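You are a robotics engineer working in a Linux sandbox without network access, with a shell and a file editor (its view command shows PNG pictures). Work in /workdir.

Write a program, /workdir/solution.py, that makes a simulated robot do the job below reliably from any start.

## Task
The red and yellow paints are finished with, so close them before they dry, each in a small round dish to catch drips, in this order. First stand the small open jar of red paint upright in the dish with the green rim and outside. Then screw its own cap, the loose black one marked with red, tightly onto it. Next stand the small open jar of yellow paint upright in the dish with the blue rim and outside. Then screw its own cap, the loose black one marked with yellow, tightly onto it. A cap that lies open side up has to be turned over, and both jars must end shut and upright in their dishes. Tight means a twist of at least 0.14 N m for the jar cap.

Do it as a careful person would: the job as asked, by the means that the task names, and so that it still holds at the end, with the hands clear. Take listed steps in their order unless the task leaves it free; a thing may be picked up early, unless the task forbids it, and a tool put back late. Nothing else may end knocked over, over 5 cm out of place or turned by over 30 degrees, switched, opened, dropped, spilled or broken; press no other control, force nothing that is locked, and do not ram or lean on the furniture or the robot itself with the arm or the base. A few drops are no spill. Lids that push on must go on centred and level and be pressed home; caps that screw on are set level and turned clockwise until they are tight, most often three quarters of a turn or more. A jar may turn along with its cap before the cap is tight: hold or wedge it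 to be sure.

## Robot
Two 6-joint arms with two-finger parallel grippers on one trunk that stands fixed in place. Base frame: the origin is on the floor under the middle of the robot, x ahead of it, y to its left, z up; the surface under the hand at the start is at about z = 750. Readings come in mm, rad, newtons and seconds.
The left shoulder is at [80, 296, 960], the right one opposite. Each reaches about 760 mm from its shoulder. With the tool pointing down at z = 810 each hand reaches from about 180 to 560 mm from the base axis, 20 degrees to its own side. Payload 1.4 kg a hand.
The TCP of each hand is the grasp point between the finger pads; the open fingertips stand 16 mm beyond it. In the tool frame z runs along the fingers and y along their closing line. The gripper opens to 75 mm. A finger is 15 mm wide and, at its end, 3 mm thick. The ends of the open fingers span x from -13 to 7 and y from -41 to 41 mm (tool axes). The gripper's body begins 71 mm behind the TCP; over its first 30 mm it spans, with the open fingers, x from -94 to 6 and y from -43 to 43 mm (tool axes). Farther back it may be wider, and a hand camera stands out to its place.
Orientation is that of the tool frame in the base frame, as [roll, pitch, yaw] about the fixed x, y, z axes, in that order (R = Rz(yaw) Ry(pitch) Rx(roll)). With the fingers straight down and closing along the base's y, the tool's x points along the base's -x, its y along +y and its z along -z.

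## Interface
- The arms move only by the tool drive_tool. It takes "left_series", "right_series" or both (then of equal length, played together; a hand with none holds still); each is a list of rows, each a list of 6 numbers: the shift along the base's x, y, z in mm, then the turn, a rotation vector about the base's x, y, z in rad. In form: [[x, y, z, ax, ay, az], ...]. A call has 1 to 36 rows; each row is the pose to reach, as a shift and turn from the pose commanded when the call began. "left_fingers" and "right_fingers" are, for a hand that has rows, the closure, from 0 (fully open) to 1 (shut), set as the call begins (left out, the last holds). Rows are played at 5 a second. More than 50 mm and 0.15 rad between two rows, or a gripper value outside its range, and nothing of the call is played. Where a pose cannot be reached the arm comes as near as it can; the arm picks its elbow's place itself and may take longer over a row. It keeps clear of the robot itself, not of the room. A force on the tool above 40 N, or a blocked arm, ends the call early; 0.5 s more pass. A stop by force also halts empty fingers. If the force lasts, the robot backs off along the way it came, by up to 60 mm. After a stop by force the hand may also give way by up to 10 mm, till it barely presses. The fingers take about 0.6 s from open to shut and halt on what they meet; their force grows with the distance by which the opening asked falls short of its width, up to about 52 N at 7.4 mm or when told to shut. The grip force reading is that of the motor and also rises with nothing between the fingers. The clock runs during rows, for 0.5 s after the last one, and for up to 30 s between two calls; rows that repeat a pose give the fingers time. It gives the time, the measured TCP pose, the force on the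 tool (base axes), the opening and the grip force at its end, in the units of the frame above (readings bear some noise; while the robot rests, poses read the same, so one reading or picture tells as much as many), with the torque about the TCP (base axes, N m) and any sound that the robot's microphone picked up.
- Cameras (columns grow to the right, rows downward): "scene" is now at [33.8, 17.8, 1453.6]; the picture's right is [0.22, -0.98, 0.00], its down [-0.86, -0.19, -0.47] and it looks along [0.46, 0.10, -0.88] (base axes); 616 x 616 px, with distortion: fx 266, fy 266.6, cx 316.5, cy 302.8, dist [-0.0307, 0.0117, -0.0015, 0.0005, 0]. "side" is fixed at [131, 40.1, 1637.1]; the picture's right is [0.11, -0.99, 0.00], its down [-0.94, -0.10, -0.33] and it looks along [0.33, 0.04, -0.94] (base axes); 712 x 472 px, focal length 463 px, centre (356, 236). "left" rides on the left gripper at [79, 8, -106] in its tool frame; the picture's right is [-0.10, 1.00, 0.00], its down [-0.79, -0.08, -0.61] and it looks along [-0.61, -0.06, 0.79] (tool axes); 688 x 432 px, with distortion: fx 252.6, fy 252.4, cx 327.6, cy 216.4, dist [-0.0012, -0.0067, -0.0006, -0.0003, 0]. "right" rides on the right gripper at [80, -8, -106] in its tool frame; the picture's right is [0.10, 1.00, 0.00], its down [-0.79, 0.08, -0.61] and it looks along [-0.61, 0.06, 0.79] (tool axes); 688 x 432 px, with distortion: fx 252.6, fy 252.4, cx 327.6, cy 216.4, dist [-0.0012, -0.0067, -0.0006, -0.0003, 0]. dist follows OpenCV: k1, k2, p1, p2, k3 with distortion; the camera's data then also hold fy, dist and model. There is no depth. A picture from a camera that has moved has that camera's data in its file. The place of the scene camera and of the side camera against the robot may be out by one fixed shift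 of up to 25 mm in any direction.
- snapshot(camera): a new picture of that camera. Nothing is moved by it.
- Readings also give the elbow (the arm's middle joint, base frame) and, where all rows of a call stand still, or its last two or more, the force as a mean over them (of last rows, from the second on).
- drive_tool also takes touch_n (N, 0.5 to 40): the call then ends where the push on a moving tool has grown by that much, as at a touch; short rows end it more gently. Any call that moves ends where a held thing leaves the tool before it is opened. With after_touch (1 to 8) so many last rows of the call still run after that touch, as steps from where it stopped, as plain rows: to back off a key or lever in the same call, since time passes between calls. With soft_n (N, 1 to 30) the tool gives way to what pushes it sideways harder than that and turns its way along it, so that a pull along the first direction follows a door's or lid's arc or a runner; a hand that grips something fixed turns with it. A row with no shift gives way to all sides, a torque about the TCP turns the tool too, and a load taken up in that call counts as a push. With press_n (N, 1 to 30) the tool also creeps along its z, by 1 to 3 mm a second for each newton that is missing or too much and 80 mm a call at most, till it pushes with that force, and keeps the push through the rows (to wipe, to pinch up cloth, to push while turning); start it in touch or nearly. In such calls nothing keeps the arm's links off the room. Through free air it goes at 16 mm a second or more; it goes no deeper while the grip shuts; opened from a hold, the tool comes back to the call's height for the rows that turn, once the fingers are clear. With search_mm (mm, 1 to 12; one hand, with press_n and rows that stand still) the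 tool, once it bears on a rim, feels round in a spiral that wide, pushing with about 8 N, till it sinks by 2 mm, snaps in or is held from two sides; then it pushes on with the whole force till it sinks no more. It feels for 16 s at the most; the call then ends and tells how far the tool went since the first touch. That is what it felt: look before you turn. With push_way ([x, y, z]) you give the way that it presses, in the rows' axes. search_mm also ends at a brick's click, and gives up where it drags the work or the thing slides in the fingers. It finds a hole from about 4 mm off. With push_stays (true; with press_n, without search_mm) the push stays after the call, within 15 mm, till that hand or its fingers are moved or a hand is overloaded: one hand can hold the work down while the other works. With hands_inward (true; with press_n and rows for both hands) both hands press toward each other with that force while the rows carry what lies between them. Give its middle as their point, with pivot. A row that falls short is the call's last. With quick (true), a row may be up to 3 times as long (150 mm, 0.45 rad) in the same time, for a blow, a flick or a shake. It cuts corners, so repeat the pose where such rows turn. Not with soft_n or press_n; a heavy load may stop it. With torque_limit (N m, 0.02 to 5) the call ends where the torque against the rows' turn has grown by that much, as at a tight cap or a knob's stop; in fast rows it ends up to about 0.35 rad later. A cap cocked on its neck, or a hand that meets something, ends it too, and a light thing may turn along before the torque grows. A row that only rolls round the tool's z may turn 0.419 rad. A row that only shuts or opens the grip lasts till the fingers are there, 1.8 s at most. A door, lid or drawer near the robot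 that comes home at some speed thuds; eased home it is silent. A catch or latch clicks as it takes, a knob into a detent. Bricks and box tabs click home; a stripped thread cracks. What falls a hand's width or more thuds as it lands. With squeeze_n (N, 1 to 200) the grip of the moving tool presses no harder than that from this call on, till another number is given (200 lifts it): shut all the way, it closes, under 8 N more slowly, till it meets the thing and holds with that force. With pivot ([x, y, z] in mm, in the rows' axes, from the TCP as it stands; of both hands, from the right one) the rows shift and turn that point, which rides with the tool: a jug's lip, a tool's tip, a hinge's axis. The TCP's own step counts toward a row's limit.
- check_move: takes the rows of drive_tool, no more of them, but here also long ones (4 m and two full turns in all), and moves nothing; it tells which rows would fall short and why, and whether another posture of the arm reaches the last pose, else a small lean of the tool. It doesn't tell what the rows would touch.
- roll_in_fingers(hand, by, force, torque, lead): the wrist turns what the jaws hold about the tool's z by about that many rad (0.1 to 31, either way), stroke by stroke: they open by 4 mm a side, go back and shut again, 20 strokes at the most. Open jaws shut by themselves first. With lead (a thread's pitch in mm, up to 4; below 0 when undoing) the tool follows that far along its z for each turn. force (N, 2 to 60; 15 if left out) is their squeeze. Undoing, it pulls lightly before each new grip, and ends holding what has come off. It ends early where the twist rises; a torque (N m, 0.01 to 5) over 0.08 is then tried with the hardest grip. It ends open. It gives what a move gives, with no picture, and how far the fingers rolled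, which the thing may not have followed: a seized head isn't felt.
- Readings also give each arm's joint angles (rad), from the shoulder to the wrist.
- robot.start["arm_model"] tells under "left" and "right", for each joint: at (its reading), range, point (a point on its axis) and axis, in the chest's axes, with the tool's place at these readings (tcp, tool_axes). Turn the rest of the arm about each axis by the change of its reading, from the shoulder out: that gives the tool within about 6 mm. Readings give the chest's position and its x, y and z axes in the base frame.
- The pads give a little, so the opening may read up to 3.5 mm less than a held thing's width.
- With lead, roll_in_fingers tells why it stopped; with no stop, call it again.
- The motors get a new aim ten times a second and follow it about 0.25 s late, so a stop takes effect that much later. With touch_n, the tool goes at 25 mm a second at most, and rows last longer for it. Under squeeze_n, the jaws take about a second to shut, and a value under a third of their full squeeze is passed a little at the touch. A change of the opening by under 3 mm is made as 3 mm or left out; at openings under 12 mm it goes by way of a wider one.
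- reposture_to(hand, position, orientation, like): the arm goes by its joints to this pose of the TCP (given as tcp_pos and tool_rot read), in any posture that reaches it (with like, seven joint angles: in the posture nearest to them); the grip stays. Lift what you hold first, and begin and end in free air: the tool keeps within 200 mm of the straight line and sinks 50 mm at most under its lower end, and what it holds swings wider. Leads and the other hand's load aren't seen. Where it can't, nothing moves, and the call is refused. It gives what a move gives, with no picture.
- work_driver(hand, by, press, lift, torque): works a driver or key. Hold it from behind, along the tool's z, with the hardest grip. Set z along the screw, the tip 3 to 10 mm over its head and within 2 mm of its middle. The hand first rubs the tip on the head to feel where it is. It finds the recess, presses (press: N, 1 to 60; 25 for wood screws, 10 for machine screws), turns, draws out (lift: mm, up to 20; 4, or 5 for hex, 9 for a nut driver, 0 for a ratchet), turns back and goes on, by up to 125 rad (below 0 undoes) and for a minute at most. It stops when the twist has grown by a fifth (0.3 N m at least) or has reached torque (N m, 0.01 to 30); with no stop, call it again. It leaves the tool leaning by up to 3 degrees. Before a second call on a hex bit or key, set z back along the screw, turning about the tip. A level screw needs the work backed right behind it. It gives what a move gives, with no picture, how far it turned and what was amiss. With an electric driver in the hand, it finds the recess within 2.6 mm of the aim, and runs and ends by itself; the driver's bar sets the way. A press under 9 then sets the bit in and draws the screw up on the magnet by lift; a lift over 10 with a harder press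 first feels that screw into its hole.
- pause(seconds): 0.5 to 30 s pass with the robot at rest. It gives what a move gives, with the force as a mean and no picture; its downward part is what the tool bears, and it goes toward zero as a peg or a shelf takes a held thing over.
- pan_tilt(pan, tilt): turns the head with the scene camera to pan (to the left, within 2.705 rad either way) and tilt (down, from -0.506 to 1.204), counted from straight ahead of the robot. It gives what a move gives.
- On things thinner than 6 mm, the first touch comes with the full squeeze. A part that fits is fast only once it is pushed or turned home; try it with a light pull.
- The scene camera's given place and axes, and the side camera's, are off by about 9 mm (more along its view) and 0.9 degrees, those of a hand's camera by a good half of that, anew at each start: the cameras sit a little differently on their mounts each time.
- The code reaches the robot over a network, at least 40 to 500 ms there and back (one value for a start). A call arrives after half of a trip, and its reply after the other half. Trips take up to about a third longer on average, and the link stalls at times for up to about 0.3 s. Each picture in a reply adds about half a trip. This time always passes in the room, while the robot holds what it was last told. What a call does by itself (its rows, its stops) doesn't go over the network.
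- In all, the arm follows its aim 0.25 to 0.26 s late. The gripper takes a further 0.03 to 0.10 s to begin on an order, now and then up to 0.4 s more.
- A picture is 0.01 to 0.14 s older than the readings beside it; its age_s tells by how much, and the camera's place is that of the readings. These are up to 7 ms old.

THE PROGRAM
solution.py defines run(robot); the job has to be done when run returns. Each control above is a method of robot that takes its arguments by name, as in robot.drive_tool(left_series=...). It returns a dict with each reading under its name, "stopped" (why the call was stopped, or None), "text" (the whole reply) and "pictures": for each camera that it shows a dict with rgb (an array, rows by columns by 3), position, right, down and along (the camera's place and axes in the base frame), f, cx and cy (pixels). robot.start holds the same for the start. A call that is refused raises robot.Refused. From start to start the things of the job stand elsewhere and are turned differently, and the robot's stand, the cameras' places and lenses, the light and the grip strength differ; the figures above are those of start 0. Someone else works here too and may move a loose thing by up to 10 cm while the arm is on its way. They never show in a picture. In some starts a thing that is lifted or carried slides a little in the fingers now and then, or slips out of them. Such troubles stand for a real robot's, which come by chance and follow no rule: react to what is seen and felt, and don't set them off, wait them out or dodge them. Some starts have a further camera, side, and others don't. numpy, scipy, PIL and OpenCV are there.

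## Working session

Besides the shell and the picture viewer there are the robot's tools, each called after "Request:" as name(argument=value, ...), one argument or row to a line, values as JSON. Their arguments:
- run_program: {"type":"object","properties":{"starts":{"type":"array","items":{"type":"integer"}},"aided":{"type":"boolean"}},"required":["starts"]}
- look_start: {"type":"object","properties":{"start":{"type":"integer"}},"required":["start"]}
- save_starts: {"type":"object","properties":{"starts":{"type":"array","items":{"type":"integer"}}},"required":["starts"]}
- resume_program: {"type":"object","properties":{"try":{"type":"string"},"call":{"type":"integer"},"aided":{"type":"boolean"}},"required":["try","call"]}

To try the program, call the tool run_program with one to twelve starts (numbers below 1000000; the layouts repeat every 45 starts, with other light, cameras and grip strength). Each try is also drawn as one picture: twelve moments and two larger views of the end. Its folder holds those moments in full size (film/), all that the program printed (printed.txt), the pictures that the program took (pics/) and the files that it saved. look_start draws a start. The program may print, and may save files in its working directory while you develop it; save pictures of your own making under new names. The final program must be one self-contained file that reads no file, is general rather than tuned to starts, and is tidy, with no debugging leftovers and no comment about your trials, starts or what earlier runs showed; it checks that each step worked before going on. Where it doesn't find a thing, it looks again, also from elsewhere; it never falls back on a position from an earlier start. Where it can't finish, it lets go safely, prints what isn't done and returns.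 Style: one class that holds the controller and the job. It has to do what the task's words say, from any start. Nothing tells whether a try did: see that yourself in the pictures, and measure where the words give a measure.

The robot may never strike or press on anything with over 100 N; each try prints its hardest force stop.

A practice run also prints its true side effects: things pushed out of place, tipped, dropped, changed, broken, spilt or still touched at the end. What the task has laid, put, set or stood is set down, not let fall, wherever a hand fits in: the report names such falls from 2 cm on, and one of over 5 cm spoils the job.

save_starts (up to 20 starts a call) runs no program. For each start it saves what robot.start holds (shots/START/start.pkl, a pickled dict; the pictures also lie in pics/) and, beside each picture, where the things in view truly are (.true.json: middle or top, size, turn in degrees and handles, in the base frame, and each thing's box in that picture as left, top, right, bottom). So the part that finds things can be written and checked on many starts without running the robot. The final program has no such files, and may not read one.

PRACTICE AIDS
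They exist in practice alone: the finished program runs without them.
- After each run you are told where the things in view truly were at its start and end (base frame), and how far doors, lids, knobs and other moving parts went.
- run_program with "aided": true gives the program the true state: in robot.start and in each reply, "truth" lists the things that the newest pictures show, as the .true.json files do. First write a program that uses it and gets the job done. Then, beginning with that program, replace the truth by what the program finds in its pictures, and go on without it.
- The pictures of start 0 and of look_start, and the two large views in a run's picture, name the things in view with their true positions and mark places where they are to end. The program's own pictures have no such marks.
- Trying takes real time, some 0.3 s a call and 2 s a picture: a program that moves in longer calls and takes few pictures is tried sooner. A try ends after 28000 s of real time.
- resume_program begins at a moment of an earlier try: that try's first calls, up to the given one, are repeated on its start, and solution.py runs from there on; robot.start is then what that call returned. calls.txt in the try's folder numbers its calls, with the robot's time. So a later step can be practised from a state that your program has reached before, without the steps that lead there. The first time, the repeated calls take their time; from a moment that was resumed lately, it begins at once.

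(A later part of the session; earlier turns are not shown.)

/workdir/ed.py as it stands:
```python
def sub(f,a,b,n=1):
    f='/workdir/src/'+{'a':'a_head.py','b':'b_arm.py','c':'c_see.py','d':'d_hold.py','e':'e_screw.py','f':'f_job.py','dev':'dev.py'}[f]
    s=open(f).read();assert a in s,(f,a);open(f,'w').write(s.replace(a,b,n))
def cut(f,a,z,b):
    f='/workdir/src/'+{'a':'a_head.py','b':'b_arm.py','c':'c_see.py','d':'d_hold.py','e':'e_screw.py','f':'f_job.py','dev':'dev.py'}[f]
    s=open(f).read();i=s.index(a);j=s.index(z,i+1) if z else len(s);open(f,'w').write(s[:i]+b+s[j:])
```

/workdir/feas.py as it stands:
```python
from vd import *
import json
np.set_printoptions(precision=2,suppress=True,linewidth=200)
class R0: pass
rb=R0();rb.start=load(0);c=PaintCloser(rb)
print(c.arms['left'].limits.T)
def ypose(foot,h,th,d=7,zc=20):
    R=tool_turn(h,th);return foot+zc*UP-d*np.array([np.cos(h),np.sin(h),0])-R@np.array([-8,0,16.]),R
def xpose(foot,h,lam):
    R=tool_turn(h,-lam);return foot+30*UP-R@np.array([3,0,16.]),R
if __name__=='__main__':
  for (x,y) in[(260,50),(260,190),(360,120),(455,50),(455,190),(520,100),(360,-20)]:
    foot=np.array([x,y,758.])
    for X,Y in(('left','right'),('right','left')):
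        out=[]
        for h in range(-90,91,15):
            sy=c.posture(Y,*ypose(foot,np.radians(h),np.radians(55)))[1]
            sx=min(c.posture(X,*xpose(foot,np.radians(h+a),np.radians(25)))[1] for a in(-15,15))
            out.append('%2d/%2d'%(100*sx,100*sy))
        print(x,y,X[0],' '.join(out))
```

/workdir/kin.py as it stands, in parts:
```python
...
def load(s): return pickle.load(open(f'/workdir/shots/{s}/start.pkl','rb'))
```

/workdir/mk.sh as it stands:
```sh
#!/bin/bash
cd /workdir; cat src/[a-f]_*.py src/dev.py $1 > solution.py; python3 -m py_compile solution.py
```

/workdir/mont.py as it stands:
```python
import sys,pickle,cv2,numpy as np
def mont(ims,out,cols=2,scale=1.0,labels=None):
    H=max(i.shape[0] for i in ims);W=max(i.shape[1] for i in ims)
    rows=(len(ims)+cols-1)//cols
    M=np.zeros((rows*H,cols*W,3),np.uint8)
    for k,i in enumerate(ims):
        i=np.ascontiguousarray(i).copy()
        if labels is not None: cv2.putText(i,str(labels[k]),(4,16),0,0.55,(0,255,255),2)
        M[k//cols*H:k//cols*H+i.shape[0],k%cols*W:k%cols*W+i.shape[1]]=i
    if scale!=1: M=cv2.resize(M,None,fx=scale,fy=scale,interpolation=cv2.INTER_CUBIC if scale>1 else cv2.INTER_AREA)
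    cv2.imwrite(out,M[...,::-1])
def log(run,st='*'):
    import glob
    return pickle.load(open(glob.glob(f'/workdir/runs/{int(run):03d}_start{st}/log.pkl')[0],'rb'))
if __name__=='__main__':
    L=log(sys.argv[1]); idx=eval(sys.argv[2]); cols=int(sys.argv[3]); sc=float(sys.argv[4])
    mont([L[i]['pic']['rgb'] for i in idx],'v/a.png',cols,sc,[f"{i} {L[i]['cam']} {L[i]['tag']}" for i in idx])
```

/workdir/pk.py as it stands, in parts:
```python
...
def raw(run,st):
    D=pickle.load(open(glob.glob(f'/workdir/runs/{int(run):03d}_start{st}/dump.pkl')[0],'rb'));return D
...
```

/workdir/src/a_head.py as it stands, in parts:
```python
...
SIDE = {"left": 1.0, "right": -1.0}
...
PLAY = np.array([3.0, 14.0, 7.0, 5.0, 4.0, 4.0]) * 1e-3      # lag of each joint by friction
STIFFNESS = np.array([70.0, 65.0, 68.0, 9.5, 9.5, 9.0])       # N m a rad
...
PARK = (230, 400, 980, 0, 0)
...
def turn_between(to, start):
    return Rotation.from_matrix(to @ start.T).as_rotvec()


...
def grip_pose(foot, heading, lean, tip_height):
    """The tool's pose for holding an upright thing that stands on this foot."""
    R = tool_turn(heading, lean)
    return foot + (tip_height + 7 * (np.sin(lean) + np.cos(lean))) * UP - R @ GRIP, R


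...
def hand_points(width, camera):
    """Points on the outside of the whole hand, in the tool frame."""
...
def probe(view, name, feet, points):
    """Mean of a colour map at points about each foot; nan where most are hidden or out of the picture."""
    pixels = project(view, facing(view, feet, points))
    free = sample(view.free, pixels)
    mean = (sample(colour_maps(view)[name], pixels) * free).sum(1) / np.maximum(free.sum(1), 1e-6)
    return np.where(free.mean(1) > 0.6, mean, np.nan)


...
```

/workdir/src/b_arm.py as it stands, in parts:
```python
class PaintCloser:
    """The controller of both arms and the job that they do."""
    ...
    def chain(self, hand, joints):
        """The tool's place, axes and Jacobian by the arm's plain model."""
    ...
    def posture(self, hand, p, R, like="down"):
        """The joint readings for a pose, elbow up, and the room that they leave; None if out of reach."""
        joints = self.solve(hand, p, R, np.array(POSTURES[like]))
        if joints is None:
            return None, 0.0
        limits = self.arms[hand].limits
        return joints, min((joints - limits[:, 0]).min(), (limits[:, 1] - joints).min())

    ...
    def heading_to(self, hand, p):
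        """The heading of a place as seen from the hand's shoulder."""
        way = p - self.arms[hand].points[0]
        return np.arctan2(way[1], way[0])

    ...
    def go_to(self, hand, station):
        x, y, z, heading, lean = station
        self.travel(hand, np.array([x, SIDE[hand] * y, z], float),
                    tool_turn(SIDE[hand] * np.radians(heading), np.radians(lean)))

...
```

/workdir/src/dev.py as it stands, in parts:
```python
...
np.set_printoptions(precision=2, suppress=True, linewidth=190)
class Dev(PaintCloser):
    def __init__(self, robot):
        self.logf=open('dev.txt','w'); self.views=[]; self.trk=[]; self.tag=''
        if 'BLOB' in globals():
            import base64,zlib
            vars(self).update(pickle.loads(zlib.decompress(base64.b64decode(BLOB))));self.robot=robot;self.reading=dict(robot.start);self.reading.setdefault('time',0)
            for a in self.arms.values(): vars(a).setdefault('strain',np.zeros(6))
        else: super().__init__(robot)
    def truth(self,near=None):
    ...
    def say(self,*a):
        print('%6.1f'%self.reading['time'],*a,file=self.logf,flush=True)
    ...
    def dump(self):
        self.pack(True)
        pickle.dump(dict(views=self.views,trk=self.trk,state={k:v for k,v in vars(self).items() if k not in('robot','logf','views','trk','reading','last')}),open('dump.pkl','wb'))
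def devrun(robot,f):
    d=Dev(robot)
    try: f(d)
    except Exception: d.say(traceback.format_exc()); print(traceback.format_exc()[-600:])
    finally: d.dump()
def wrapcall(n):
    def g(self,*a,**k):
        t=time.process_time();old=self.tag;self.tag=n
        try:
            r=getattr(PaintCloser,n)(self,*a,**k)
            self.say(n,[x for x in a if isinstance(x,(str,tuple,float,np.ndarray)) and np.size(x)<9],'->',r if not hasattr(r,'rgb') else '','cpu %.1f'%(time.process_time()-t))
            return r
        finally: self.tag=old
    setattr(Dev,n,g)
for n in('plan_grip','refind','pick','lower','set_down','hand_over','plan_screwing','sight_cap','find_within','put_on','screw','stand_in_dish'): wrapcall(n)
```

```bash
cd /workdir && cat lay.py | head -30; echo; cat feas3.py; cat kin.py | head -20; ls shots; ./py - <<'EOF'
from pk import *
D=raw(21,1)
T=D['trk']
for i,e in enumerate(T):
    if np.linalg.norm(e['F'])>14 and e['q'][2]<1.0: print('%.1f'%e['t'],e['hand'],e['tag'],e['q'],(e['aim']-e['q'])*1000,e['pose'][0],e['F'])
EOF
grep "TEXT" runs/021_start1/dev.txt | cut -c1-250
```

```text
from vd import *
from kin import load
ims=[]
for s in range(20):
    st=load(s);k='side' if 'side' in st['pictures'] else 'scene'
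    v=make_view(k,st['pictures'][k])
    im=orthoview(v,(180,720),(-380,380),2.0,TABLE+20)
    for x in range(200,701,100): cv2.line(im,(0,(720-x)//2),(8,(720-x)//2),(0,0,0))
    for y in range(-300,301,100): cv2.line(im,((380-y)//2,262),((380-y)//2,270),(0,0,0))
    ims.append(im)
mont(ims,'/workdir/v/a.png',5,1.0,[str(s) for s in range(20)])

from feas import *
for (x,y) in[(200,120),(230,200),(260,50),(360,0),(455,50),(455,190),(500,50),(520,100),(540,150),(560,120),(420,-50)]:
    foot=np.array([x,y,785.]);out=[]
    for a in np.arange(-1.8,1.81,0.3):
        s=[c.posture('left',*grip_pose(foot+dz*UP,c.heading_to('left',foot)+a,0,3))[1] for dz in(0,54)]
        out.append('%2d/%2d'%(100*s[0],100*s[1]))
    print(x,y,' '.join(out))
import numpy as np, pickle
from scipy.spatial.transform import Rotation as Rot
def rv(v): return Rot.from_rotvec(v).as_matrix()
def tool(az, tilt, roll=0.0):
    """fingers lean by tilt (deg) toward azimuth az (deg); camera on the side away from az at roll 0"""
    R0=np.diag([-1.,1,-1])
    return rv([0,0,np.radians(az)])@rv([0,-np.radians(tilt),0])@R0@rv([0,0,np.radians(roll)])
class Arm:
    def __init__(s,start,h):
        m=start['arm_model'][h]; idx=[0,1,3,4,5,6]; s.idx=idx
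        c=np.array(start['chest position'])
        s.q0=np.array(m['at'])[idx]; s.rng=np.array(m['range'])[idx]
        s.pt=np.array(m['point'])[idx]+c; s.ax=np.array(m['axis'])[idx]; s.ax/=np.linalg.norm(s.ax,axis=1)[:,None]
        s.p0=np.array(m['tcp'])+c; s.R0=Rot.from_matrix(np.array(m['tool_axes']).T).as_matrix()
    def fk(s,q,full=False):
        R=np.eye(3);t=np.zeros(3);P=[];A=[]
        for i in range(6):
            P.append(R@s.pt[i]+t);A.append(R@s.ax[i])
            a=s.ax[i];th=q[i]-s.q0[i];K=np.array([[0,-a[2],a[1]],[a[2],0,-a[0]],[-a[1],a[0],0]])
            Ri=np.eye(3)+np.sin(th)*K+(1-np.cos(th))*K@K
0
1
10
11
12
13
14
15
16
17
18
19
2
3
4
5
6
7
8
9
235.9 right  [0.63 1.19 0.52 0.8  1.56 0.  ] [  6.71  -2.95  30.47 -17.43   0.14   6.25] [564.91  29.62 843.45] [-11.2, -8.7, -0.5]
237.0 right  [0.63 1.21 0.52 0.8  1.56 0.  ] [  7.82 -31.29  40.54 -25.07   6.79   6.16] [563.84  28.58 838.16] [11.9, 8.0, 0.0]
 250.1   TEXT ['stops so far: 1, the hardest at 40 N', 'stopped in row 6 (right hand): the force on the tool passed its limit at 40 N (the readings are from after the stop); the commanded pose is now the measured one']
 251.8   TEXT ['stops so far: 2, the hardest at 40 N', 'stopped in row 5 (right hand): the force on the tool passed its limit at 40 N (the readings are from after the stop); the commanded pose is now the measured one']
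 253.5   TEXT ['stops so far: 3, the hardest at 40 N', 'stopped in row 6 (right hand): the force on the tool passed its limit at 40 N (the readings are from after the stop); the commanded pose is now the measured one']
 259.9   TEXT ['stops so far: 3, the hardest at 40 N']
 261.2   TEXT ['stops so far: 3, the hardest at 40 N']
```

```bash
cd /workdir && ls shots/0 shots/0/pics; python3 - <<'EOF'
import json,glob
t=json.load(open(sorted(glob.glob('/workdir/shots/0/pics/*scene*.true.json'))[0]))
print(json.dumps(t)[:1500])
EOF
./py - <<'EOF'
from pk import *
D=raw(21,1)
c=PaintCloser.__new__(PaintCloser);vars(c).update(D['state'])
for e in D['trk']:
    if 238<e['t']<256: print('%.1f'%e['t'],e['hand'],e['tag'],e['q'],(e['aim']-e['q'])*1000,e['pose'][0],e['F'])
for el in (0.3,0.4,0.5,0.6,0.7,0.8,1.0,1.3):
    J=c.chain('right',np.array([0.6,1.2,el,0.8,1.57,0]))[2].copy();J[:3]/=1000
    W=np.linalg.inv(J.T);tau=PLAY*STIFFNESS
    p=c.chain('right',np.array([0.6,1.2,el,0.8,1.57,0]))[0]
    A=c.arms['right']
    print(el,'worst friction force %.1f'%np.linalg.norm(np.abs(W[:3])@tau))
EOF
```

```text
shots/0:
pics
start.pkl

shots/0/pics:
000_left.json
000_left.png
000_right.json
000_right.png
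000_scene.json
000_scene.png
000_side.json
000_side.png
238.5 right  [0.63 1.2  0.53 0.8  1.56 0.  ] [  7.36 -31.03  37.24 -23.03   6.53   5.79] [563.53  28.68 837.38] [6.6, 4.8, 0.5]
241.9 right pick [0.64 1.29 0.51 0.72 1.57 0.01] [  4.09   0.84  23.83 -21.9    2.58   2.93] [563.33  29.13 794.33] [-1.6, -1.6, 1.1]
244.5 right pick [0.64 1.32 0.54 0.65 1.56 0.01] [  2.93   2.07  25.64 -22.84  -4.72   2.01] [563.84  28.91 771.88] [-0.6, -0.2, 1.7]
245.8 right pick [0.64 1.32 0.55 0.64 1.56 0.01] [  3.04   3.74  18.6  -16.02  -4.24   1.29] [563.7   28.95 770.4 ] [-6.6, -4.4, 0.0]
248.3 right pick [0.64 1.33 0.54 0.65 1.56 0.01] [  3.22  -1.05  27.79 -17.39  -2.17   1.46] [564.43  29.67 770.54] [2.7, 1.0, 2.1]
250.1 right set_down [0.64 1.3  0.5  0.76 1.56 0.02] [0. 0. 0. 0. 0. 0.] [555.16  21.76 789.91] [-1.3, -0.9, -2.7]
251.8 right set_down [0.63 1.29 0.49 0.85 1.56 0.01] [0. 0. 0. 0. 0. 0.] [540.57  10.86 790.95] [2.6, 2.0, -1.3]
253.5 right set_down [0.63 1.27 0.47 0.92 1.56 0.01] [0. 0. 0. 0. 0. 0.] [535.4    7.81 808.41] [3.3, 2.6, -2.1]
0.3 worst friction force 124.2
0.4 worst friction force 46.5
0.5 worst friction force 28.8
0.6 worst friction force 21.0
0.7 worst friction force 16.7
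0.8 worst friction force 14.0
1.0 worst friction force 10.5
1.3 worst friction force 8.0Traceback (most recent call last):
  File "<stdin>", line 2, in <module>
IndexError: list index out of range
```

```bash
cd /workdir && ls pics | head -5; find . -name "*.true.json" | head -3; sed -n 20,60p kin.py; cat feas.py | head -20
```

```text
            Ri=np.eye(3)+np.sin(th)*K+(1-np.cos(th))*K@K
            t=t+R@(s.pt[i]-Ri@s.pt[i]);R=R@Ri
        p=R@s.p0+t;Rt=R@s.R0
        P=np.array(P);A=np.array(A)
        J=np.vstack([np.cross(A,p-P).T,A.T])
        return (p,Rt,J,P,A) if full else (p,Rt)
    def ik(s,p,R,q=None,n=60,lim=True):
        q=s.q0.copy() if q is None else np.array(q,float)
        W=np.array([1,1,1,200,200,200.])
        for _ in range(n):
            pp,RR,J,_,_=s.fk(q,True)
            e=np.r_[p-pp,Rot.from_matrix(R@RR.T).as_rotvec()]*W
            if np.linalg.norm(e)<0.05:break
            Jw=J*W[:,None]
            dq=np.linalg.solve(Jw.T@Jw+25*np.eye(6),Jw.T@e)
            dq*=min(1,0.4/np.abs(dq).max())
            q=q+dq
            if lim:q=np.clip(q,s.rng[:,0],s.rng[:,1])
        return q,np.linalg.norm(e),min((q-s.rng[:,0]).min(),(s.rng[:,1]-q).min())
def load(s): return pickle.load(open(f'/workdir/shots/{s}/start.pkl','rb'))
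from vd import *
import json
np.set_printoptions(precision=2,suppress=True,linewidth=200)
class R0: pass
rb=R0();rb.start=load(0);c=PaintCloser(rb)
print(c.arms['left'].limits.T)
def ypose(foot,h,th,d=7,zc=20):
    R=tool_turn(h,th);return foot+zc*UP-d*np.array([np.cos(h),np.sin(h),0])-R@np.array([-8,0,16.]),R
def xpose(foot,h,lam):
    R=tool_turn(h,-lam);return foot+30*UP-R@np.array([3,0,16.]),R
if __name__=='__main__':
  for (x,y) in[(260,50),(260,190),(360,120),(455,50),(455,190),(520,100),(360,-20)]:
    foot=np.array([x,y,758.])
    for X,Y in(('left','right'),('right','left')):
        out=[]
        for h in range(-90,91,15):
            sy=c.posture(Y,*ypose(foot,np.radians(h),np.radians(55)))[1]
            sx=min(c.posture(X,*xpose(foot,np.radians(h+a),np.radians(25)))[1] for a in(-15,15))
            out.append('%2d/%2d'%(100*sx,100*sy))
        print(x,y,X[0],' '.join(out))
```

Request:
save_starts(
  starts=[4],
)

```text
shots/4: start.pkl, 
```

```bash
cd /workdir && ls -la shots/4/pics; cat spots.py | head -5; ls -la pics | head; ./py -c "
from kin import load
s=load(4);print([k for k in s])"
```

```text
total 1876
drwxr-xr-x 2 agent agent   4096 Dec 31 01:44 .
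drwxr-xr-x 3 agent agent   4096 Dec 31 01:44 ..
-rw-r--r-- 1 agent agent    277 Jan  1  1970 000_left.json
-rw-r--r-- 1 agent agent 335960 Jan  1  1970 000_left.png
-rw-r--r-- 1 agent agent    277 Jan  1  1970 000_right.json
-rw-r--r-- 1 agent agent 417195 Jan  1  1970 000_right.png
-rw-r--r-- 1 agent agent    274 Jan  1  1970 000_scene.json
-rw-r--r-- 1 agent agent 556847 Jan  1  1970 000_scene.png
-rw-r--r-- 1 agent agent    195 Jan  1  1970 000_side.json
-rw-r--r-- 1 agent agent 580596 Jan  1  1970 000_side.png
import numpy as np, cv2
from scipy.spatial.transform import Rotation as Rot
from scipy.optimize import least_squares
from scipy import ndimage
def rv(v): return Rot.from_rotvec(v).as_matrix()
total 8
drwxr-xr-x  2 agent agent 4096 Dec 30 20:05 .
drwxr-xr-x 10 agent agent 4096 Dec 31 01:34 ..
['stopped', 'text', 'time', 'left_tcp_pos', 'left_tool_rot', 'left_contact_force', 'left_ft_torque', 'left_width', 'left_gripper_force', 'left_joint angles', 'left_elbow', 'right_tcp_pos', 'right_tool_rot', 'right_contact_force', 'right_ft_torque', 'right_width', 'right_gripper_force', 'right_joint angles', 'right_elbow', 'chest position', 'chest axes', 'head pan, tilt', 'pictures', 'arm_model']
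```

```bash
cd /workdir && python3 - <<'EOF'
from ed import *
sub('dev',"""        self.logf=open('dev.txt','w'); self.views=[]; self.trk=[]; self.tag=''
""","""        self.logf=open('dev.txt','w'); self.views=[]; self.trk=[]; self.tag=''; self.cps=[]; robot=Count(robot)
""")
sub('dev',"class Dev(PaintCloser):","""class Count:
    def __init__(s,rb): s.rb=rb;s.n=0;s.start=rb.start;s.Refused=rb.Refused
    def __getattr__(s,k):
        def f(**a):
            s.n+=1;return getattr(s.rb,k)(**a)
        return f
class Dev(PaintCloser):
    def state(self): return {k:v for k,v in vars(self).items() if k not in('robot','logf','views','trk','reading','last','cps')}
    def checkpoint(self,tag):
        self.cps.append((self.robot.n,tag,pickle.dumps(self.state())));self.say('CP',len(self.cps)-1,'call',self.robot.n,tag)""")
sub('dev',"""state={k:v for k,v in vars(self).items() if k not in('robot','logf','views','trk','reading','last')})""","state=self.state(),cps=self.cps)")
sub('dev',"""        t=time.process_time();old=self.tag;self.tag=n
""","""        if n in('stand_in_dish','ready_cap','put_on','screw','hand_over','free_hands'): self.checkpoint(n)
        t=time.process_time();old=self.tag;self.tag=n
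""")
sub('dev',"'screw','stand_in_dish')","'screw','stand_in_dish','ready_cap','free_hands')")
EOF
cat > blob.py <<'EOF'
import sys,pickle,glob,base64,zlib
D=pickle.load(open(glob.glob(f'/workdir/runs/{int(sys.argv[1]):03d}_start{sys.argv[2]}/dump.pkl')[0],'rb'))
if len(sys.argv)>3: n,tag,s=D['cps'][int(sys.argv[3])];print('call',n,tag)
else: s=pickle.dumps(D['state'])
open('/workdir/blob_.py','w').write('BLOB=%r\n'%base64.b64encode(zlib.compress(s)))
EOF
cat > t13.py <<'EOF'
def run(robot):
    def f(d):
        for h in SIDE: d.go_to(h,PARK)
        rng=np.random.default_rng(0);out=[]
        while len(out)<500:
            h=('left','right')[len(out)%2];A=d.arms[h]
            foot=np.array([rng.uniform(220,430),SIDE[h]*rng.uniform(-120,280),rng.choice([750,758,785,820,850])])
            lean=np.radians(rng.choice([0,0,10,20,30,35,40,45,50]));aside=np.radians(rng.uniform(-85,85))
            p,R=grip_pose(foot,d.heading_to(h,foot)+aside,lean,6)
            q,spare=d.posture(h,p,R)
            if q is None or (q[2]<2.0 and rng.random()<0.7): continue
            path=[A.aim+s*(q-A.aim) for s in (0.33,0.66,1)];rows=[]
            for j in path:
                pp,RR,_=d.chain(h,j);rows.append([*map(float,pp-A.aim_pose[0]),*map(float,turn_between(RR,A.aim_pose[1]))])
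            try: t=robot.check_move(**{h+'_series':rows})['text']
            except robot.Refused as e: t='REFUSED '+str(e)
            out.append((h,foot,lean,aside,q,p,R,t))
        pickle.dump(out,open('probe.pkl','wb'))
        for o in out[:6]: d.say(o[-1])
    devrun(robot,f)
EOF
./mk.sh t13.py
```

```text
(no output)
```

Request:
run_program(
  starts=[1],
  aided=true,
)

```text
start 1: the program ran to its end; ended at 90 s after 502 calls; force stops 0; side effects: none; picture: runs/031_start1/film.png
truly, at the start (base frame, mm): 
truly, at the end (base frame, mm): paint jar middle [555.0, 0.0, 768.0], turned -72.0 degrees; mixing dish middle [406.0, 112.0, 765.0], turned 51.0 degrees; paint jar middle [653.0, -65.0, 768.0], turned -90.0 degrees; mixing dish middle [331.0, -142.0, 765.0], turned -130.0 degrees; number block middle [549.0, 404.0, 767.0], turned -95.0 degrees; number block middle [545.0, 342.0, 767.0], turned -78.0 degrees; number block middle [549.0, 280.0, 767.0], turned -93.0 degrees; fine brush middle [601.0, -385.0, 759.0], turned 0.0 degrees; letter block middle [610.0, 410.0, 767.0], turned -83.0 degrees; round brush middle [601.0, -363.0, 760.0], turned 0.0 degrees; thick brush middle [601.0, -407.0, 761.0], turned 0.0 degrees; letter block middle [614.0, 348.0, 767.0], turned -99.0 degrees
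```

```bash
cd /workdir && cut -c1-400 runs/030_start1/dev.txt | head -30; python3 - <<'EOF'
import pickle,re,collections
P=pickle.load(open('/workdir/runs/030_start1/probe.pkl','rb'))
C=collections.Counter(re.sub(r'-?[0-9.]+','N',o[-1]) for o in P)
for k,v in C.most_common(20): print(v,k[:330])
EOF
```

```text
cut: runs/030_start1/dev.txt: No such file or directory
Traceback (most recent call last):
  File "<stdin>", line 2, in <module>
FileNotFoundError: [Errno 2] No such file or directory: '/workdir/runs/030_start1/probe.pkl'
```

```bash
cd /workdir && cut -c1-400 runs/031_start1/dev.txt | head -30; ./py - <<'EOF'
import pickle,re,collections,numpy as np
np.set_printoptions(precision=2,suppress=True,linewidth=200)
P=pickle.load(open('/workdir/runs/031_start1/probe.pkl','rb'))
C=collections.Counter(re.sub(r'-?[0-9.]+','N',o[-1]) for o in P)
for k,v in C.most_common(20): print(v,k[:330])
EOF
```

```text
   7.5 every row is in reach
   7.5 every row is in reach
   7.5 every row is in reach
   7.5 every row is in reach
   7.5 every row is in reach
   7.5 every row is in reach
440 every row is in reach
30 left hand would fall short: row N (row N: the arm would meet the robot's body; short by N mm and N rad; no clear posture reaches the last pose from here; it does with the tool turned by [N, N, N] rad about the base axes)
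23 right hand would fall short: row N (row N: the arm would meet the robot's body; short by N mm and N rad; no clear posture reaches the last pose from here; it does with the tool turned by [N, N, N] rad about the base axes)
3 right hand would fall short: row N (row N: the arm would meet the robot's body; short by N mm and N rad; no clear posture reaches the last pose from here)
2 left hand would fall short: row N (row N: the arm would meet the robot's body; short by N mm and N rad; no clear posture reaches the last pose from here)
1 left hand would fall short: row N, N (row N: the arm would meet the robot's body; short by N mm and N rad; another posture of the arm reaches the last pose)
1 right hand would fall short: row N, N (row N: the arm would meet the robot's body; short by N mm and N rad; no clear posture reaches the last pose from here; it does with the tool turned by [N, N, N] rad about the base axes)
```

```bash
cd /workdir && cat > e6.py <<'EOF'
from vd import *
import matplotlib;matplotlib.use('Agg');import matplotlib.pyplot as plt
P=pickle.load(open('/workdir/runs/031_start1/probe.pkl','rb'))
bad=np.array(['short' in o[-1] for o in P]);Q=np.array([o[4] for o in P]);S=np.array([SIDE[o[0]] for o in P])
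cam=np.array([o[5]+o[6]@[84,0,-110] for o in P]);wr=np.array([o[5]+o[6]@[-44,0,-200] for o in P])
f,ax=plt.subplots(2,2,figsize=(12,10));ax=ax.ravel()
for a,(x,y,t) in zip(ax,((Q[:,2],Q[:,3],'elbow/pitch'),(Q[:,2],Q[:,1],'elbow/shoulder'),(cam[:,0],cam[:,1]*S,'cam'),(wr[:,0],wr[:,1]*S,'wrist'))):
    a.scatter(x[~bad],y[~bad],c='g',s=12);a.scatter(x[bad],y[bad],c='r',s=14);a.set_title(t);a.grid()
plt.tight_layout();plt.savefig('v/a.png',dpi=80)
for o in sorted([o for o in P if 'short' in o[-1]],key=lambda o:o[4][2])[:22]: print(o[0],o[1].round(),np.degrees(o[2:4]).round(),o[4],o[-1].split('short by')[1][:22])
EOF
./py e6.py
```

```text
Traceback (most recent call last):
  File "/workdir/e6.py", line 2, in <module>
    import matplotlib;matplotlib.use('Agg');import matplotlib.pyplot as plt
    ^^^^^^^^^^^^^^^^^
ModuleNotFoundError: No module named 'matplotlib'
```

View /workdir/v/a.png

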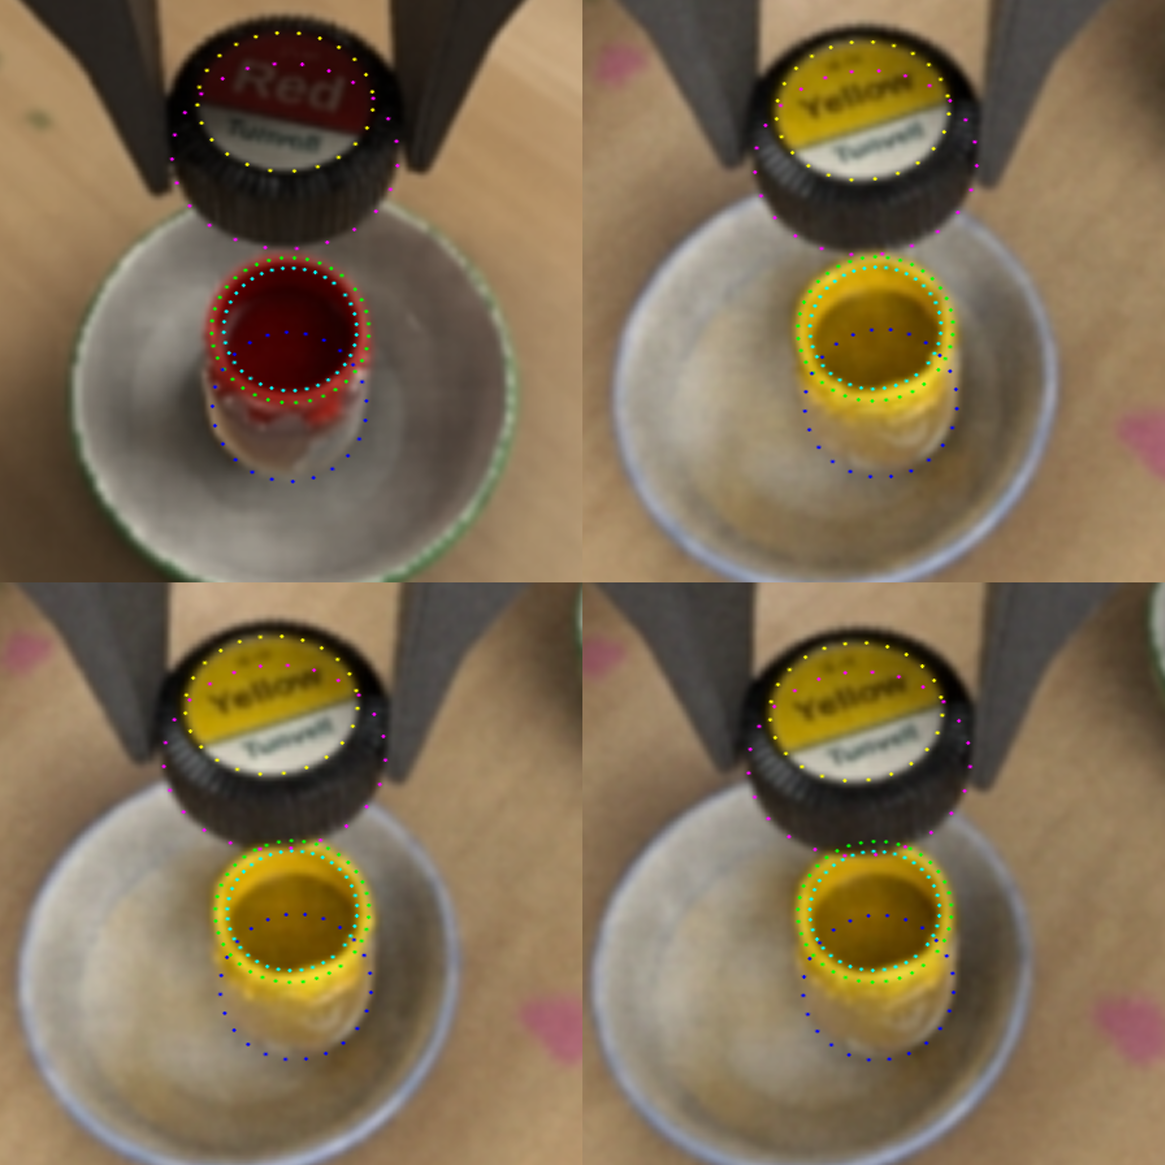

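```bash
cd /workdir && cat > e6.py <<'EOF'
from vd import *
P=pickle.load(open('/workdir/runs/031_start1/probe.pkl','rb'))
rb=SimpleNamespace(start=load(1));c=PaintCloser(rb)
bad=np.array(['short' in o[-1] for o in P]);Q=np.array([o[4] for o in P]);S=np.array([SIDE[o[0]] for o in P])
wr=np.array([(o[5]+o[6]@[-44,0,-200])*[1,SIDE[o[0]],1] for o in P])
for lo in np.arange(1.5,2.95,0.1):
    m=(Q[:,2]>=lo)&(Q[:,2]<lo+0.1);print('elbow %.1f'%lo,m.sum(),bad[m].sum())
for i in sorted(np.nonzero(bad)[0],key=lambda i:Q[i,2])[:24]:
    o=P[i];print(o[0],o[1].round(),np.degrees(o[2:4]).round(),o[4],wr[i].round(),o[-1].split('short by')[1][:22])
print()
for i in sorted(np.nonzero(~bad)[0],key=lambda i:-Q[i,2])[:14]:
    o=P[i];print(o[0],o[1].round(),np.degrees(o[2:4]).round(),o[4],wr[i].round())
EOF
./py e6.py
```

```text
elbow 1.5 12 0
elbow 1.6 12 2
elbow 1.7 10 0
elbow 1.8 18 0
elbow 1.9 19 1
elbow 2.0 56 3
elbow 2.1 61 5
elbow 2.2 58 3
elbow 2.3 53 3
elbow 2.4 46 4
elbow 2.5 46 9
elbow 2.6 36 9
elbow 2.7 20 8
elbow 2.8 11 5
elbow 2.9 6 5
left [ 236. -110.  785.] [  0. -62.] [ 1.25  0.91  1.21  1.03  1.57 -1.  ] [ 208. -144. 1007.]  21.0 mm and 0.07 rad;
left [ 320. -106.  750.] [40. 49.] [1.14 0.77 1.69 0.25 2.14 0.87] [221. -92. 954.]  15.0 mm and 0.017 rad
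left [294. -57. 750.] [30. 69.] [1.1  0.72 1.7  0.58 2.08 1.28] [229. -71. 969.]  53.0 mm and 0.07 rad;
right [252.   2. 750.] [ 50. -77.] [1.3  0.66 1.96 0.61 2.44 1.68] [128. -46. 934.]  125.0 mm and 0.367 ra
right [257. -35. 785.] [ 40. -82.] [1.17 0.47 2.02 0.74 2.26 1.71] [169. -13. 989.]  45.0 mm and 0.14 rad;
right [221.  89. 750.] [ 40. -48.] [1.34 0.6  2.03 0.09 2.14 0.87] [126. -55. 954.]  137.0 mm and 0.227 ra
right [234. -18. 758.] [20. 79.] [ 0.96  0.46  2.08  0.55  1.22 -1.43] [256.  38. 984.]  14.0 mm and 0.07 rad;
left [248.   3. 758.] [20. 33.] [1.04 0.44 2.14 0.27 1.77 0.58] [220.  16. 984.]  21.0 mm and 0.017 rad
right [292. -86. 750.] [ 35. -82.] [0.95 0.49 2.14 0.56 2.18 1.66] [227.  33. 962.]  27.0 mm and 0.07 rad;
left [224.  33. 750.] [ 10. -71.] [ 1.06  0.45  2.15  0.48  1.41 -1.2 ] [219.  27. 978.]  51.0 mm and 0.227 rad
left [295. -55. 758.] [45. 35.] [ 1.14  0.53  2.18 -0.2   2.08  0.6 ] [186. -12. 953.]  57.0 mm and 0.087 rad
left [268. -62. 750.] [40. 29.] [ 1.16  0.53  2.19 -0.18  1.95  0.49] [183. -10. 954.]  79.0 mm and 0.122 rad
right [226.  40. 750.] [ 35. -39.] [ 1.24  0.47  2.23 -0.    2.    0.7 ] [150.  -5. 962.]  113.0 mm and 0.192 ra
right [310.  23. 758.] [ 50. -45.] [ 1.13  0.53  2.23 -0.19  2.27  0.78] [180.  -5. 942.]  47.0 mm and 0.105 rad
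left [226. -61. 820.] [45. 30.] [ 1.29  0.25  2.28 -0.06  2.02  0.51] [ 131.    6. 1015.]  16.0 mm and 0.035 rad
left [300.  11. 758.] [35. 26.] [ 0.97  0.4   2.3  -0.11  1.87  0.46] [223.  45. 970.]  28.0 mm and 0.052 rad
left [229. 101. 758.] [  0. -72.] [ 1.02  0.35  2.31  0.49  1.57 -1.11] [205.  64. 980.]  48.0 mm and 0.244 rad
right [ 239. -108.  750.] [ 45. -81.] [1.17 0.44 2.32 0.58 2.34 1.86] [143.  42. 945.]  83.0 mm and 0.367 rad
right [ 225. -109.  758.] [ 45. -73.] [1.23 0.33 2.45 0.44 2.35 1.68] [118.  62. 953.]  79.0 mm and 0.332 rad
right [311.   1. 785.] [ 50. -23.] [ 1.02  0.33  2.47 -0.46  1.98  0.37] [193.  60. 969.]  8.0 mm and 0.017 rad;
right [299. -83. 785.] [ 35. -28.] [ 0.85  0.16  2.49 -0.03  1.9   0.51] [218. 104. 997.]  25.0 mm and 0.052 rad
left [224. -25. 785.] [ 45. -25.] [ 0.96  0.25  2.49 -0.3   1.17 -0.44] [222.  91. 980.]  9.0 mm and 0.035 rad;
left [258. 214. 785.] [45. 76.] [0.84 0.17 2.51 0.66 2.34 1.84] [187. 121. 980.]  29.0 mm and 0.209 rad
left [235. 114. 785.] [30. 58.] [1.   0.07 2.52 0.35 2.05 1.14] [ 170.  101. 1004.]  9.0 mm and 0.017 rad;

left [322. 236. 750.] [ 50. -24.] [-0.01  0.26  2.96 -0.83  1.08 -0.47] [218. 317. 934.]
left [346. 162. 750.] [50. 10.] [ 0.53  0.35  2.84 -0.9   1.77  0.17] [219. 198. 934.]
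right [ 251. -269.  758.] [50. 55.] [-0.42  0.11  2.84  0.16  0.7  -1.52] [193. 388. 942.]
left [281.  75. 785.] [ 50. -10.] [ 0.71  0.1   2.83 -0.65  1.37 -0.17] [206. 183. 969.]
right [ 268. -164.  850.] [45. -8.] [ 0.66 -0.57  2.82  0.11  1.72  0.15] [ 163.  214. 1045.]
left [238. 143. 820.] [ 40. -22.] [ 0.55 -0.4   2.82  0.1   1.22 -0.44] [ 192.  233. 1024.]
left [250. 125. 750.] [ 50. -44.] [ 0.36  0.23  2.81 -0.36  0.8  -0.96] [243. 256. 934.]
right [ 305. -245.  785.] [45. 41.] [-0.1  -0.05  2.79 -0.07  0.92 -0.87] [235. 339. 980.]
right [ 316. -187.  850.] [ 50. -18.] [ 0.6  -0.39  2.79 -0.07  1.95  0.34] [ 185.  200. 1034.]
left [282.  48. 758.] [50. -7.] [ 0.79  0.32  2.77 -0.82  1.43 -0.12] [207. 157. 942.]
left [281.  59. 758.] [ 50. -19.] [ 0.68  0.31  2.77 -0.75  1.21 -0.32] [228. 180. 942.]
right [ 346. -198.  750.] [50. 34.] [ 0.08  0.32  2.76 -0.6   0.95 -0.64] [268. 303. 934.]
right [ 305. -249.  820.] [40. 29.] [-0.   -0.29  2.75  0.12  1.13 -0.59] [ 229.  315. 1024.]
left [305. 208. 785.] [ 50. -47.] [-0.03  0.05  2.74 -0.05  0.78 -1.03] [253. 330. 969.]
```

```bash
cd /workdir && cat >> e6.py <<'EOF'
from scipy.optimize import differential_evolution
B=np.array([o[5]+c.hand_points(o[0],75)@o[6].T for o in P]);B[...,1]=np.abs(B[...,1])
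def gap(x):
    d=np.stack([B[...,0]-x[0],B[...,1]-x[1],x[2]-B[...,2],B[...,2]-x[3]],-1)+x[4]
    return (np.linalg.norm(np.maximum(d,0),axis=-1)+np.minimum(d.max(-1),0)-x[4]).min(1)
def cost(x):
    g=gap(x);return np.logaddexp(0,np.where(bad,g,-g)/4).sum()
r=differential_evolution(cost,[(100,260),(50,250),(600,1000),(900,1300),(0,150)],seed=0,maxiter=60,popsize=10)
print(r.x,r.fun);g=gap(r.x)
print('bad',np.sort(g[bad])[::-1][:14].round());print('good',np.sort(g[~bad])[:20].round())
for i in np.nonzero(bad&(g>4))[0]: o=P[i];print(g[i].round(),o[0],o[1].round(),np.degrees(o[2:4]).round(),o[4],o[-1][28:120])
EOF
./py e6.py | tail -16
```

```text
right [ 305. -249.  820.] [40. 29.] [-0.   -0.29  2.75  0.12  1.13 -0.59] [ 229.  315. 1024.]
left [305. 208. 785.] [ 50. -47.] [-0.03  0.05  2.74 -0.05  0.78 -1.03] [253. 330. 969.]
[ 185.02  250.    993.55 1014.72    0.  ] 111.21257292399847
bad [34. 28. 27. 26. 26. 15. 13. 10.  7.  7.  7.  4.  3.  1.]
good [-9. -8. -8. -8. -8. -7. -7. -7. -7. -6. -6. -5. -5. -5. -5. -4. -3. -3. -3. -2.]
28.0 right [234. -18. 758.] [20. 79.] [ 0.96  0.46  2.08  0.55  1.22 -1.43]  row 3 (row 3: the arm would meet the robot's body; short by 14.0 mm and 0.07 rad; no clear 
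10.0 right [ 272. -170.  785.] [ 30. -60.] [0.74 0.05 2.54 0.36 2.06 1.18]  row 3 (row 3: the arm would meet the robot's body; short by 7.0 mm and 0.017 rad; no clear 
27.0 right [ 230. -266.  758.] [30. 41.] [-0.04 -0.22  2.95  0.09  1.15 -0.88]  row 3 (row 3: the arm would meet the robot's body; short by 34.0 mm and 0.157 rad; no clear
15.0 left [229. 101. 758.] [  0. -72.] [ 1.02  0.35  2.31  0.49  1.57 -1.11] row 3 (row 3: the arm would meet the robot's body; short by 48.0 mm and 0.244 rad; no clear 
7.0 left [ 236. -110.  785.] [  0. -62.] [ 1.25  0.91  1.21  1.03  1.57 -1.  ] row 3 (row 3: the arm would meet the robot's body; short by 21.0 mm and 0.07 rad; no clear p
26.0 left [289. 253. 785.] [ 45. -19.] [-0.   -0.27  3.01 -0.31  1.2  -0.4 ] row 3 (row 3: the arm would meet the robot's body; short by 40.0 mm and 0.192 rad; no clear 
13.0 left [224.  33. 750.] [ 10. -71.] [ 1.06  0.45  2.15  0.48  1.41 -1.2 ] row 3 (row 3: the arm would meet the robot's body; short by 51.0 mm and 0.227 rad; no clear 
7.0 right [246. -80. 785.] [ 30. -10.] [ 0.91  0.04  2.59 -0.01  1.68  0.19]  row 3 (row 3: the arm would meet the robot's body; short by 11.0 mm and 0.035 rad; no clear
7.0 left [235. 114. 785.] [30. 58.] [1.   0.07 2.52 0.35 2.05 1.14] row 3 (row 3: the arm would meet the robot's body; short by 9.0 mm and 0.017 rad; no clear p
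34.0 left [252. 277. 850.] [20. -0.] [ 0.12 -0.42  2.58  0.63  1.57 -0.  ] row 3 (row 3: the arm would meet the robot's body; short by 31.0 mm and 0.07 rad; no clear p
26.0 right [ 279. -266.  785.] [30. 12.] [ 0.09 -0.24  2.83  0.04  1.43 -0.24]  row 3 (row 3: the arm would meet the robot's body; short by 6.0 mm and 0.017 rad; no clear 
```

```bash
cd /workdir && cat > e6.py <<'EOF'
from vd import *
P=pickle.load(open('/workdir/runs/031_start1/probe.pkl','rb'))
rb=SimpleNamespace(start=load(1));c=PaintCloser(rb)
P=[o for o in P if o[4][2]<2.53]
bad=np.array(['short' in o[-1] for o in P])
from scipy.optimize import differential_evolution
B=np.array([o[5]+c.hand_points(o[0],75)@o[6].T for o in P]);B[...,1]=np.abs(B[...,1])
def gap(x):
    d=np.stack([B[...,0]-x[0],B[...,1]-x[1],x[2]-B[...,2],B[...,2]-x[3]],-1)+x[4]
    return (np.linalg.norm(np.maximum(d,0),axis=-1)+np.minimum(d.max(-1),0)-x[4]).min(1)
def cost(x):
    g=gap(x);return np.logaddexp(0,np.where(bad,g,-g)/4).sum()
r=differential_evolution(cost,[(100,260),(20,250),(600,1000),(900,1300),(0,150)],seed=0,maxiter=80,popsize=12)
print(r.x,r.fun);g=gap(r.x)
print('bad',np.sort(g[bad])[::-1][:14].round());print('good',np.sort(g[~bad])[:20].round())
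for i in np.nonzero(bad&(g>4))[0]: o=P[i];print(g[i].round(),o[0],o[1].round(),np.degrees(o[2:4]).round(),o[4],o[-1][28:120])
for name,g in (('minx',B[...,0].min(1)),('radius',np.linalg.norm(B[...,:2],axis=2).min(1))):
    print(name,'bad',np.sort(g[bad])[::-1][:14].round(),'good pct',np.percentile(g[~bad],[2,5,10,25,50]).round())
EOF
./py e6.py | tail -16
```

```text
[ 260.    210.71  949.49 1031.3   126.66] 39.902180266126
bad [17. 11.  7.  6.  5.  5.  4.  4.  2.  0. -1. -1. -2. -3.]
good [-5. -4. -4. -4. -3. -2. -1. -1.  0.  1.  1.  2.  3.  3.  4.  4.  4.  5.  5.  5.]
17.0 right [234. -18. 758.] [20. 79.] [ 0.96  0.46  2.08  0.55  1.22 -1.43]  row 3 (row 3: the arm would meet the robot's body; short by 14.0 mm and 0.07 rad; no clear 
5.0 left [229. 101. 758.] [  0. -72.] [ 1.02  0.35  2.31  0.49  1.57 -1.11] row 3 (row 3: the arm would meet the robot's body; short by 48.0 mm and 0.244 rad; no clear 
7.0 left [224. -25. 785.] [ 45. -25.] [ 0.96  0.25  2.49 -0.3   1.17 -0.44] row 3 (row 3: the arm would meet the robot's body; short by 9.0 mm and 0.035 rad; no clear p
4.0 left [248.   3. 758.] [20. 33.] [1.04 0.44 2.14 0.27 1.77 0.58] row 3 (row 3: the arm would meet the robot's body; short by 21.0 mm and 0.017 rad; no clear 
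5.0 left [ 236. -110.  785.] [  0. -62.] [ 1.25  0.91  1.21  1.03  1.57 -1.  ] row 3 (row 3: the arm would meet the robot's body; short by 21.0 mm and 0.07 rad; no clear p
6.0 left [224.  33. 750.] [ 10. -71.] [ 1.06  0.45  2.15  0.48  1.41 -1.2 ] row 3 (row 3: the arm would meet the robot's body; short by 51.0 mm and 0.227 rad; no clear 
11.0 right [ 258. -130.  758.] [ 20. -34.] [0.75 0.18 2.53 0.15 1.77 0.6 ]  row 3 (row 3: the arm would meet the robot's body; short by 16.0 mm and 0.017 rad; no clear
minx bad [165. 160. 157. 155. 154. 149. 140. 128. 127. 126. 126. 125. 123. 121.] good pct [126. 141. 160. 187. 224.]
radius bad [193. 188. 179. 175. 170. 166. 165. 158. 158. 143. 141. 139. 136. 136.] good pct [136. 157. 180. 212. 256.]
```

```bash
cd /workdir && ./py - <<'EOF'
from pk import *
G={}
for run,st in ((25,0),(25,3),(22,10),(22,0),(22,1),(22,2),(25,2)):
    for e in raw(run,st)['trk']:
        if (run,st)==(25,2) and e['t']>490: continue
        G.setdefault(e['tag'],[]).append((e['aim']-e['q'])*1000)
for k,g in G.items(): g=np.array(g);print('%-14s'%k,len(g),g.min(0).round(),g.max(0).round())
EOF
```

```text
               449 [-10. -19. -26. -22. -13. -13.] [10. 21. 15. 22. 12. 18.]
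stand_in_dish  80 [ -7. -27. -27. -17.  -8.  -8.] [ 9. 21.  8. 13.  9.  9.]
pick           223 [ -7. -18. -28. -20.  -9.  -9.] [ 6. 22. 20. 23. 10. 11.]
lower          276 [ -5. -19. -18. -25. -12.  -9.] [ 5. 59. 18. 44. 11.  9.]
hand_over      146 [ -6. -23. -22. -24. -17. -18.] [ 6. 19. 17. 20. 12. 23.]
set_down       176 [ -5. -22. -20. -15.  -9. -12.] [ 8. 16. 17. 16.  9. 13.]
put_on         1965 [-11. -24. -35. -37. -11. -12.] [10. 35. 24. 25. 11. 18.]
screw          267 [  -9.  -19.  -17. -146.  -45.  -28.] [ 11. 172.  89.  14.  51.  23.]
```

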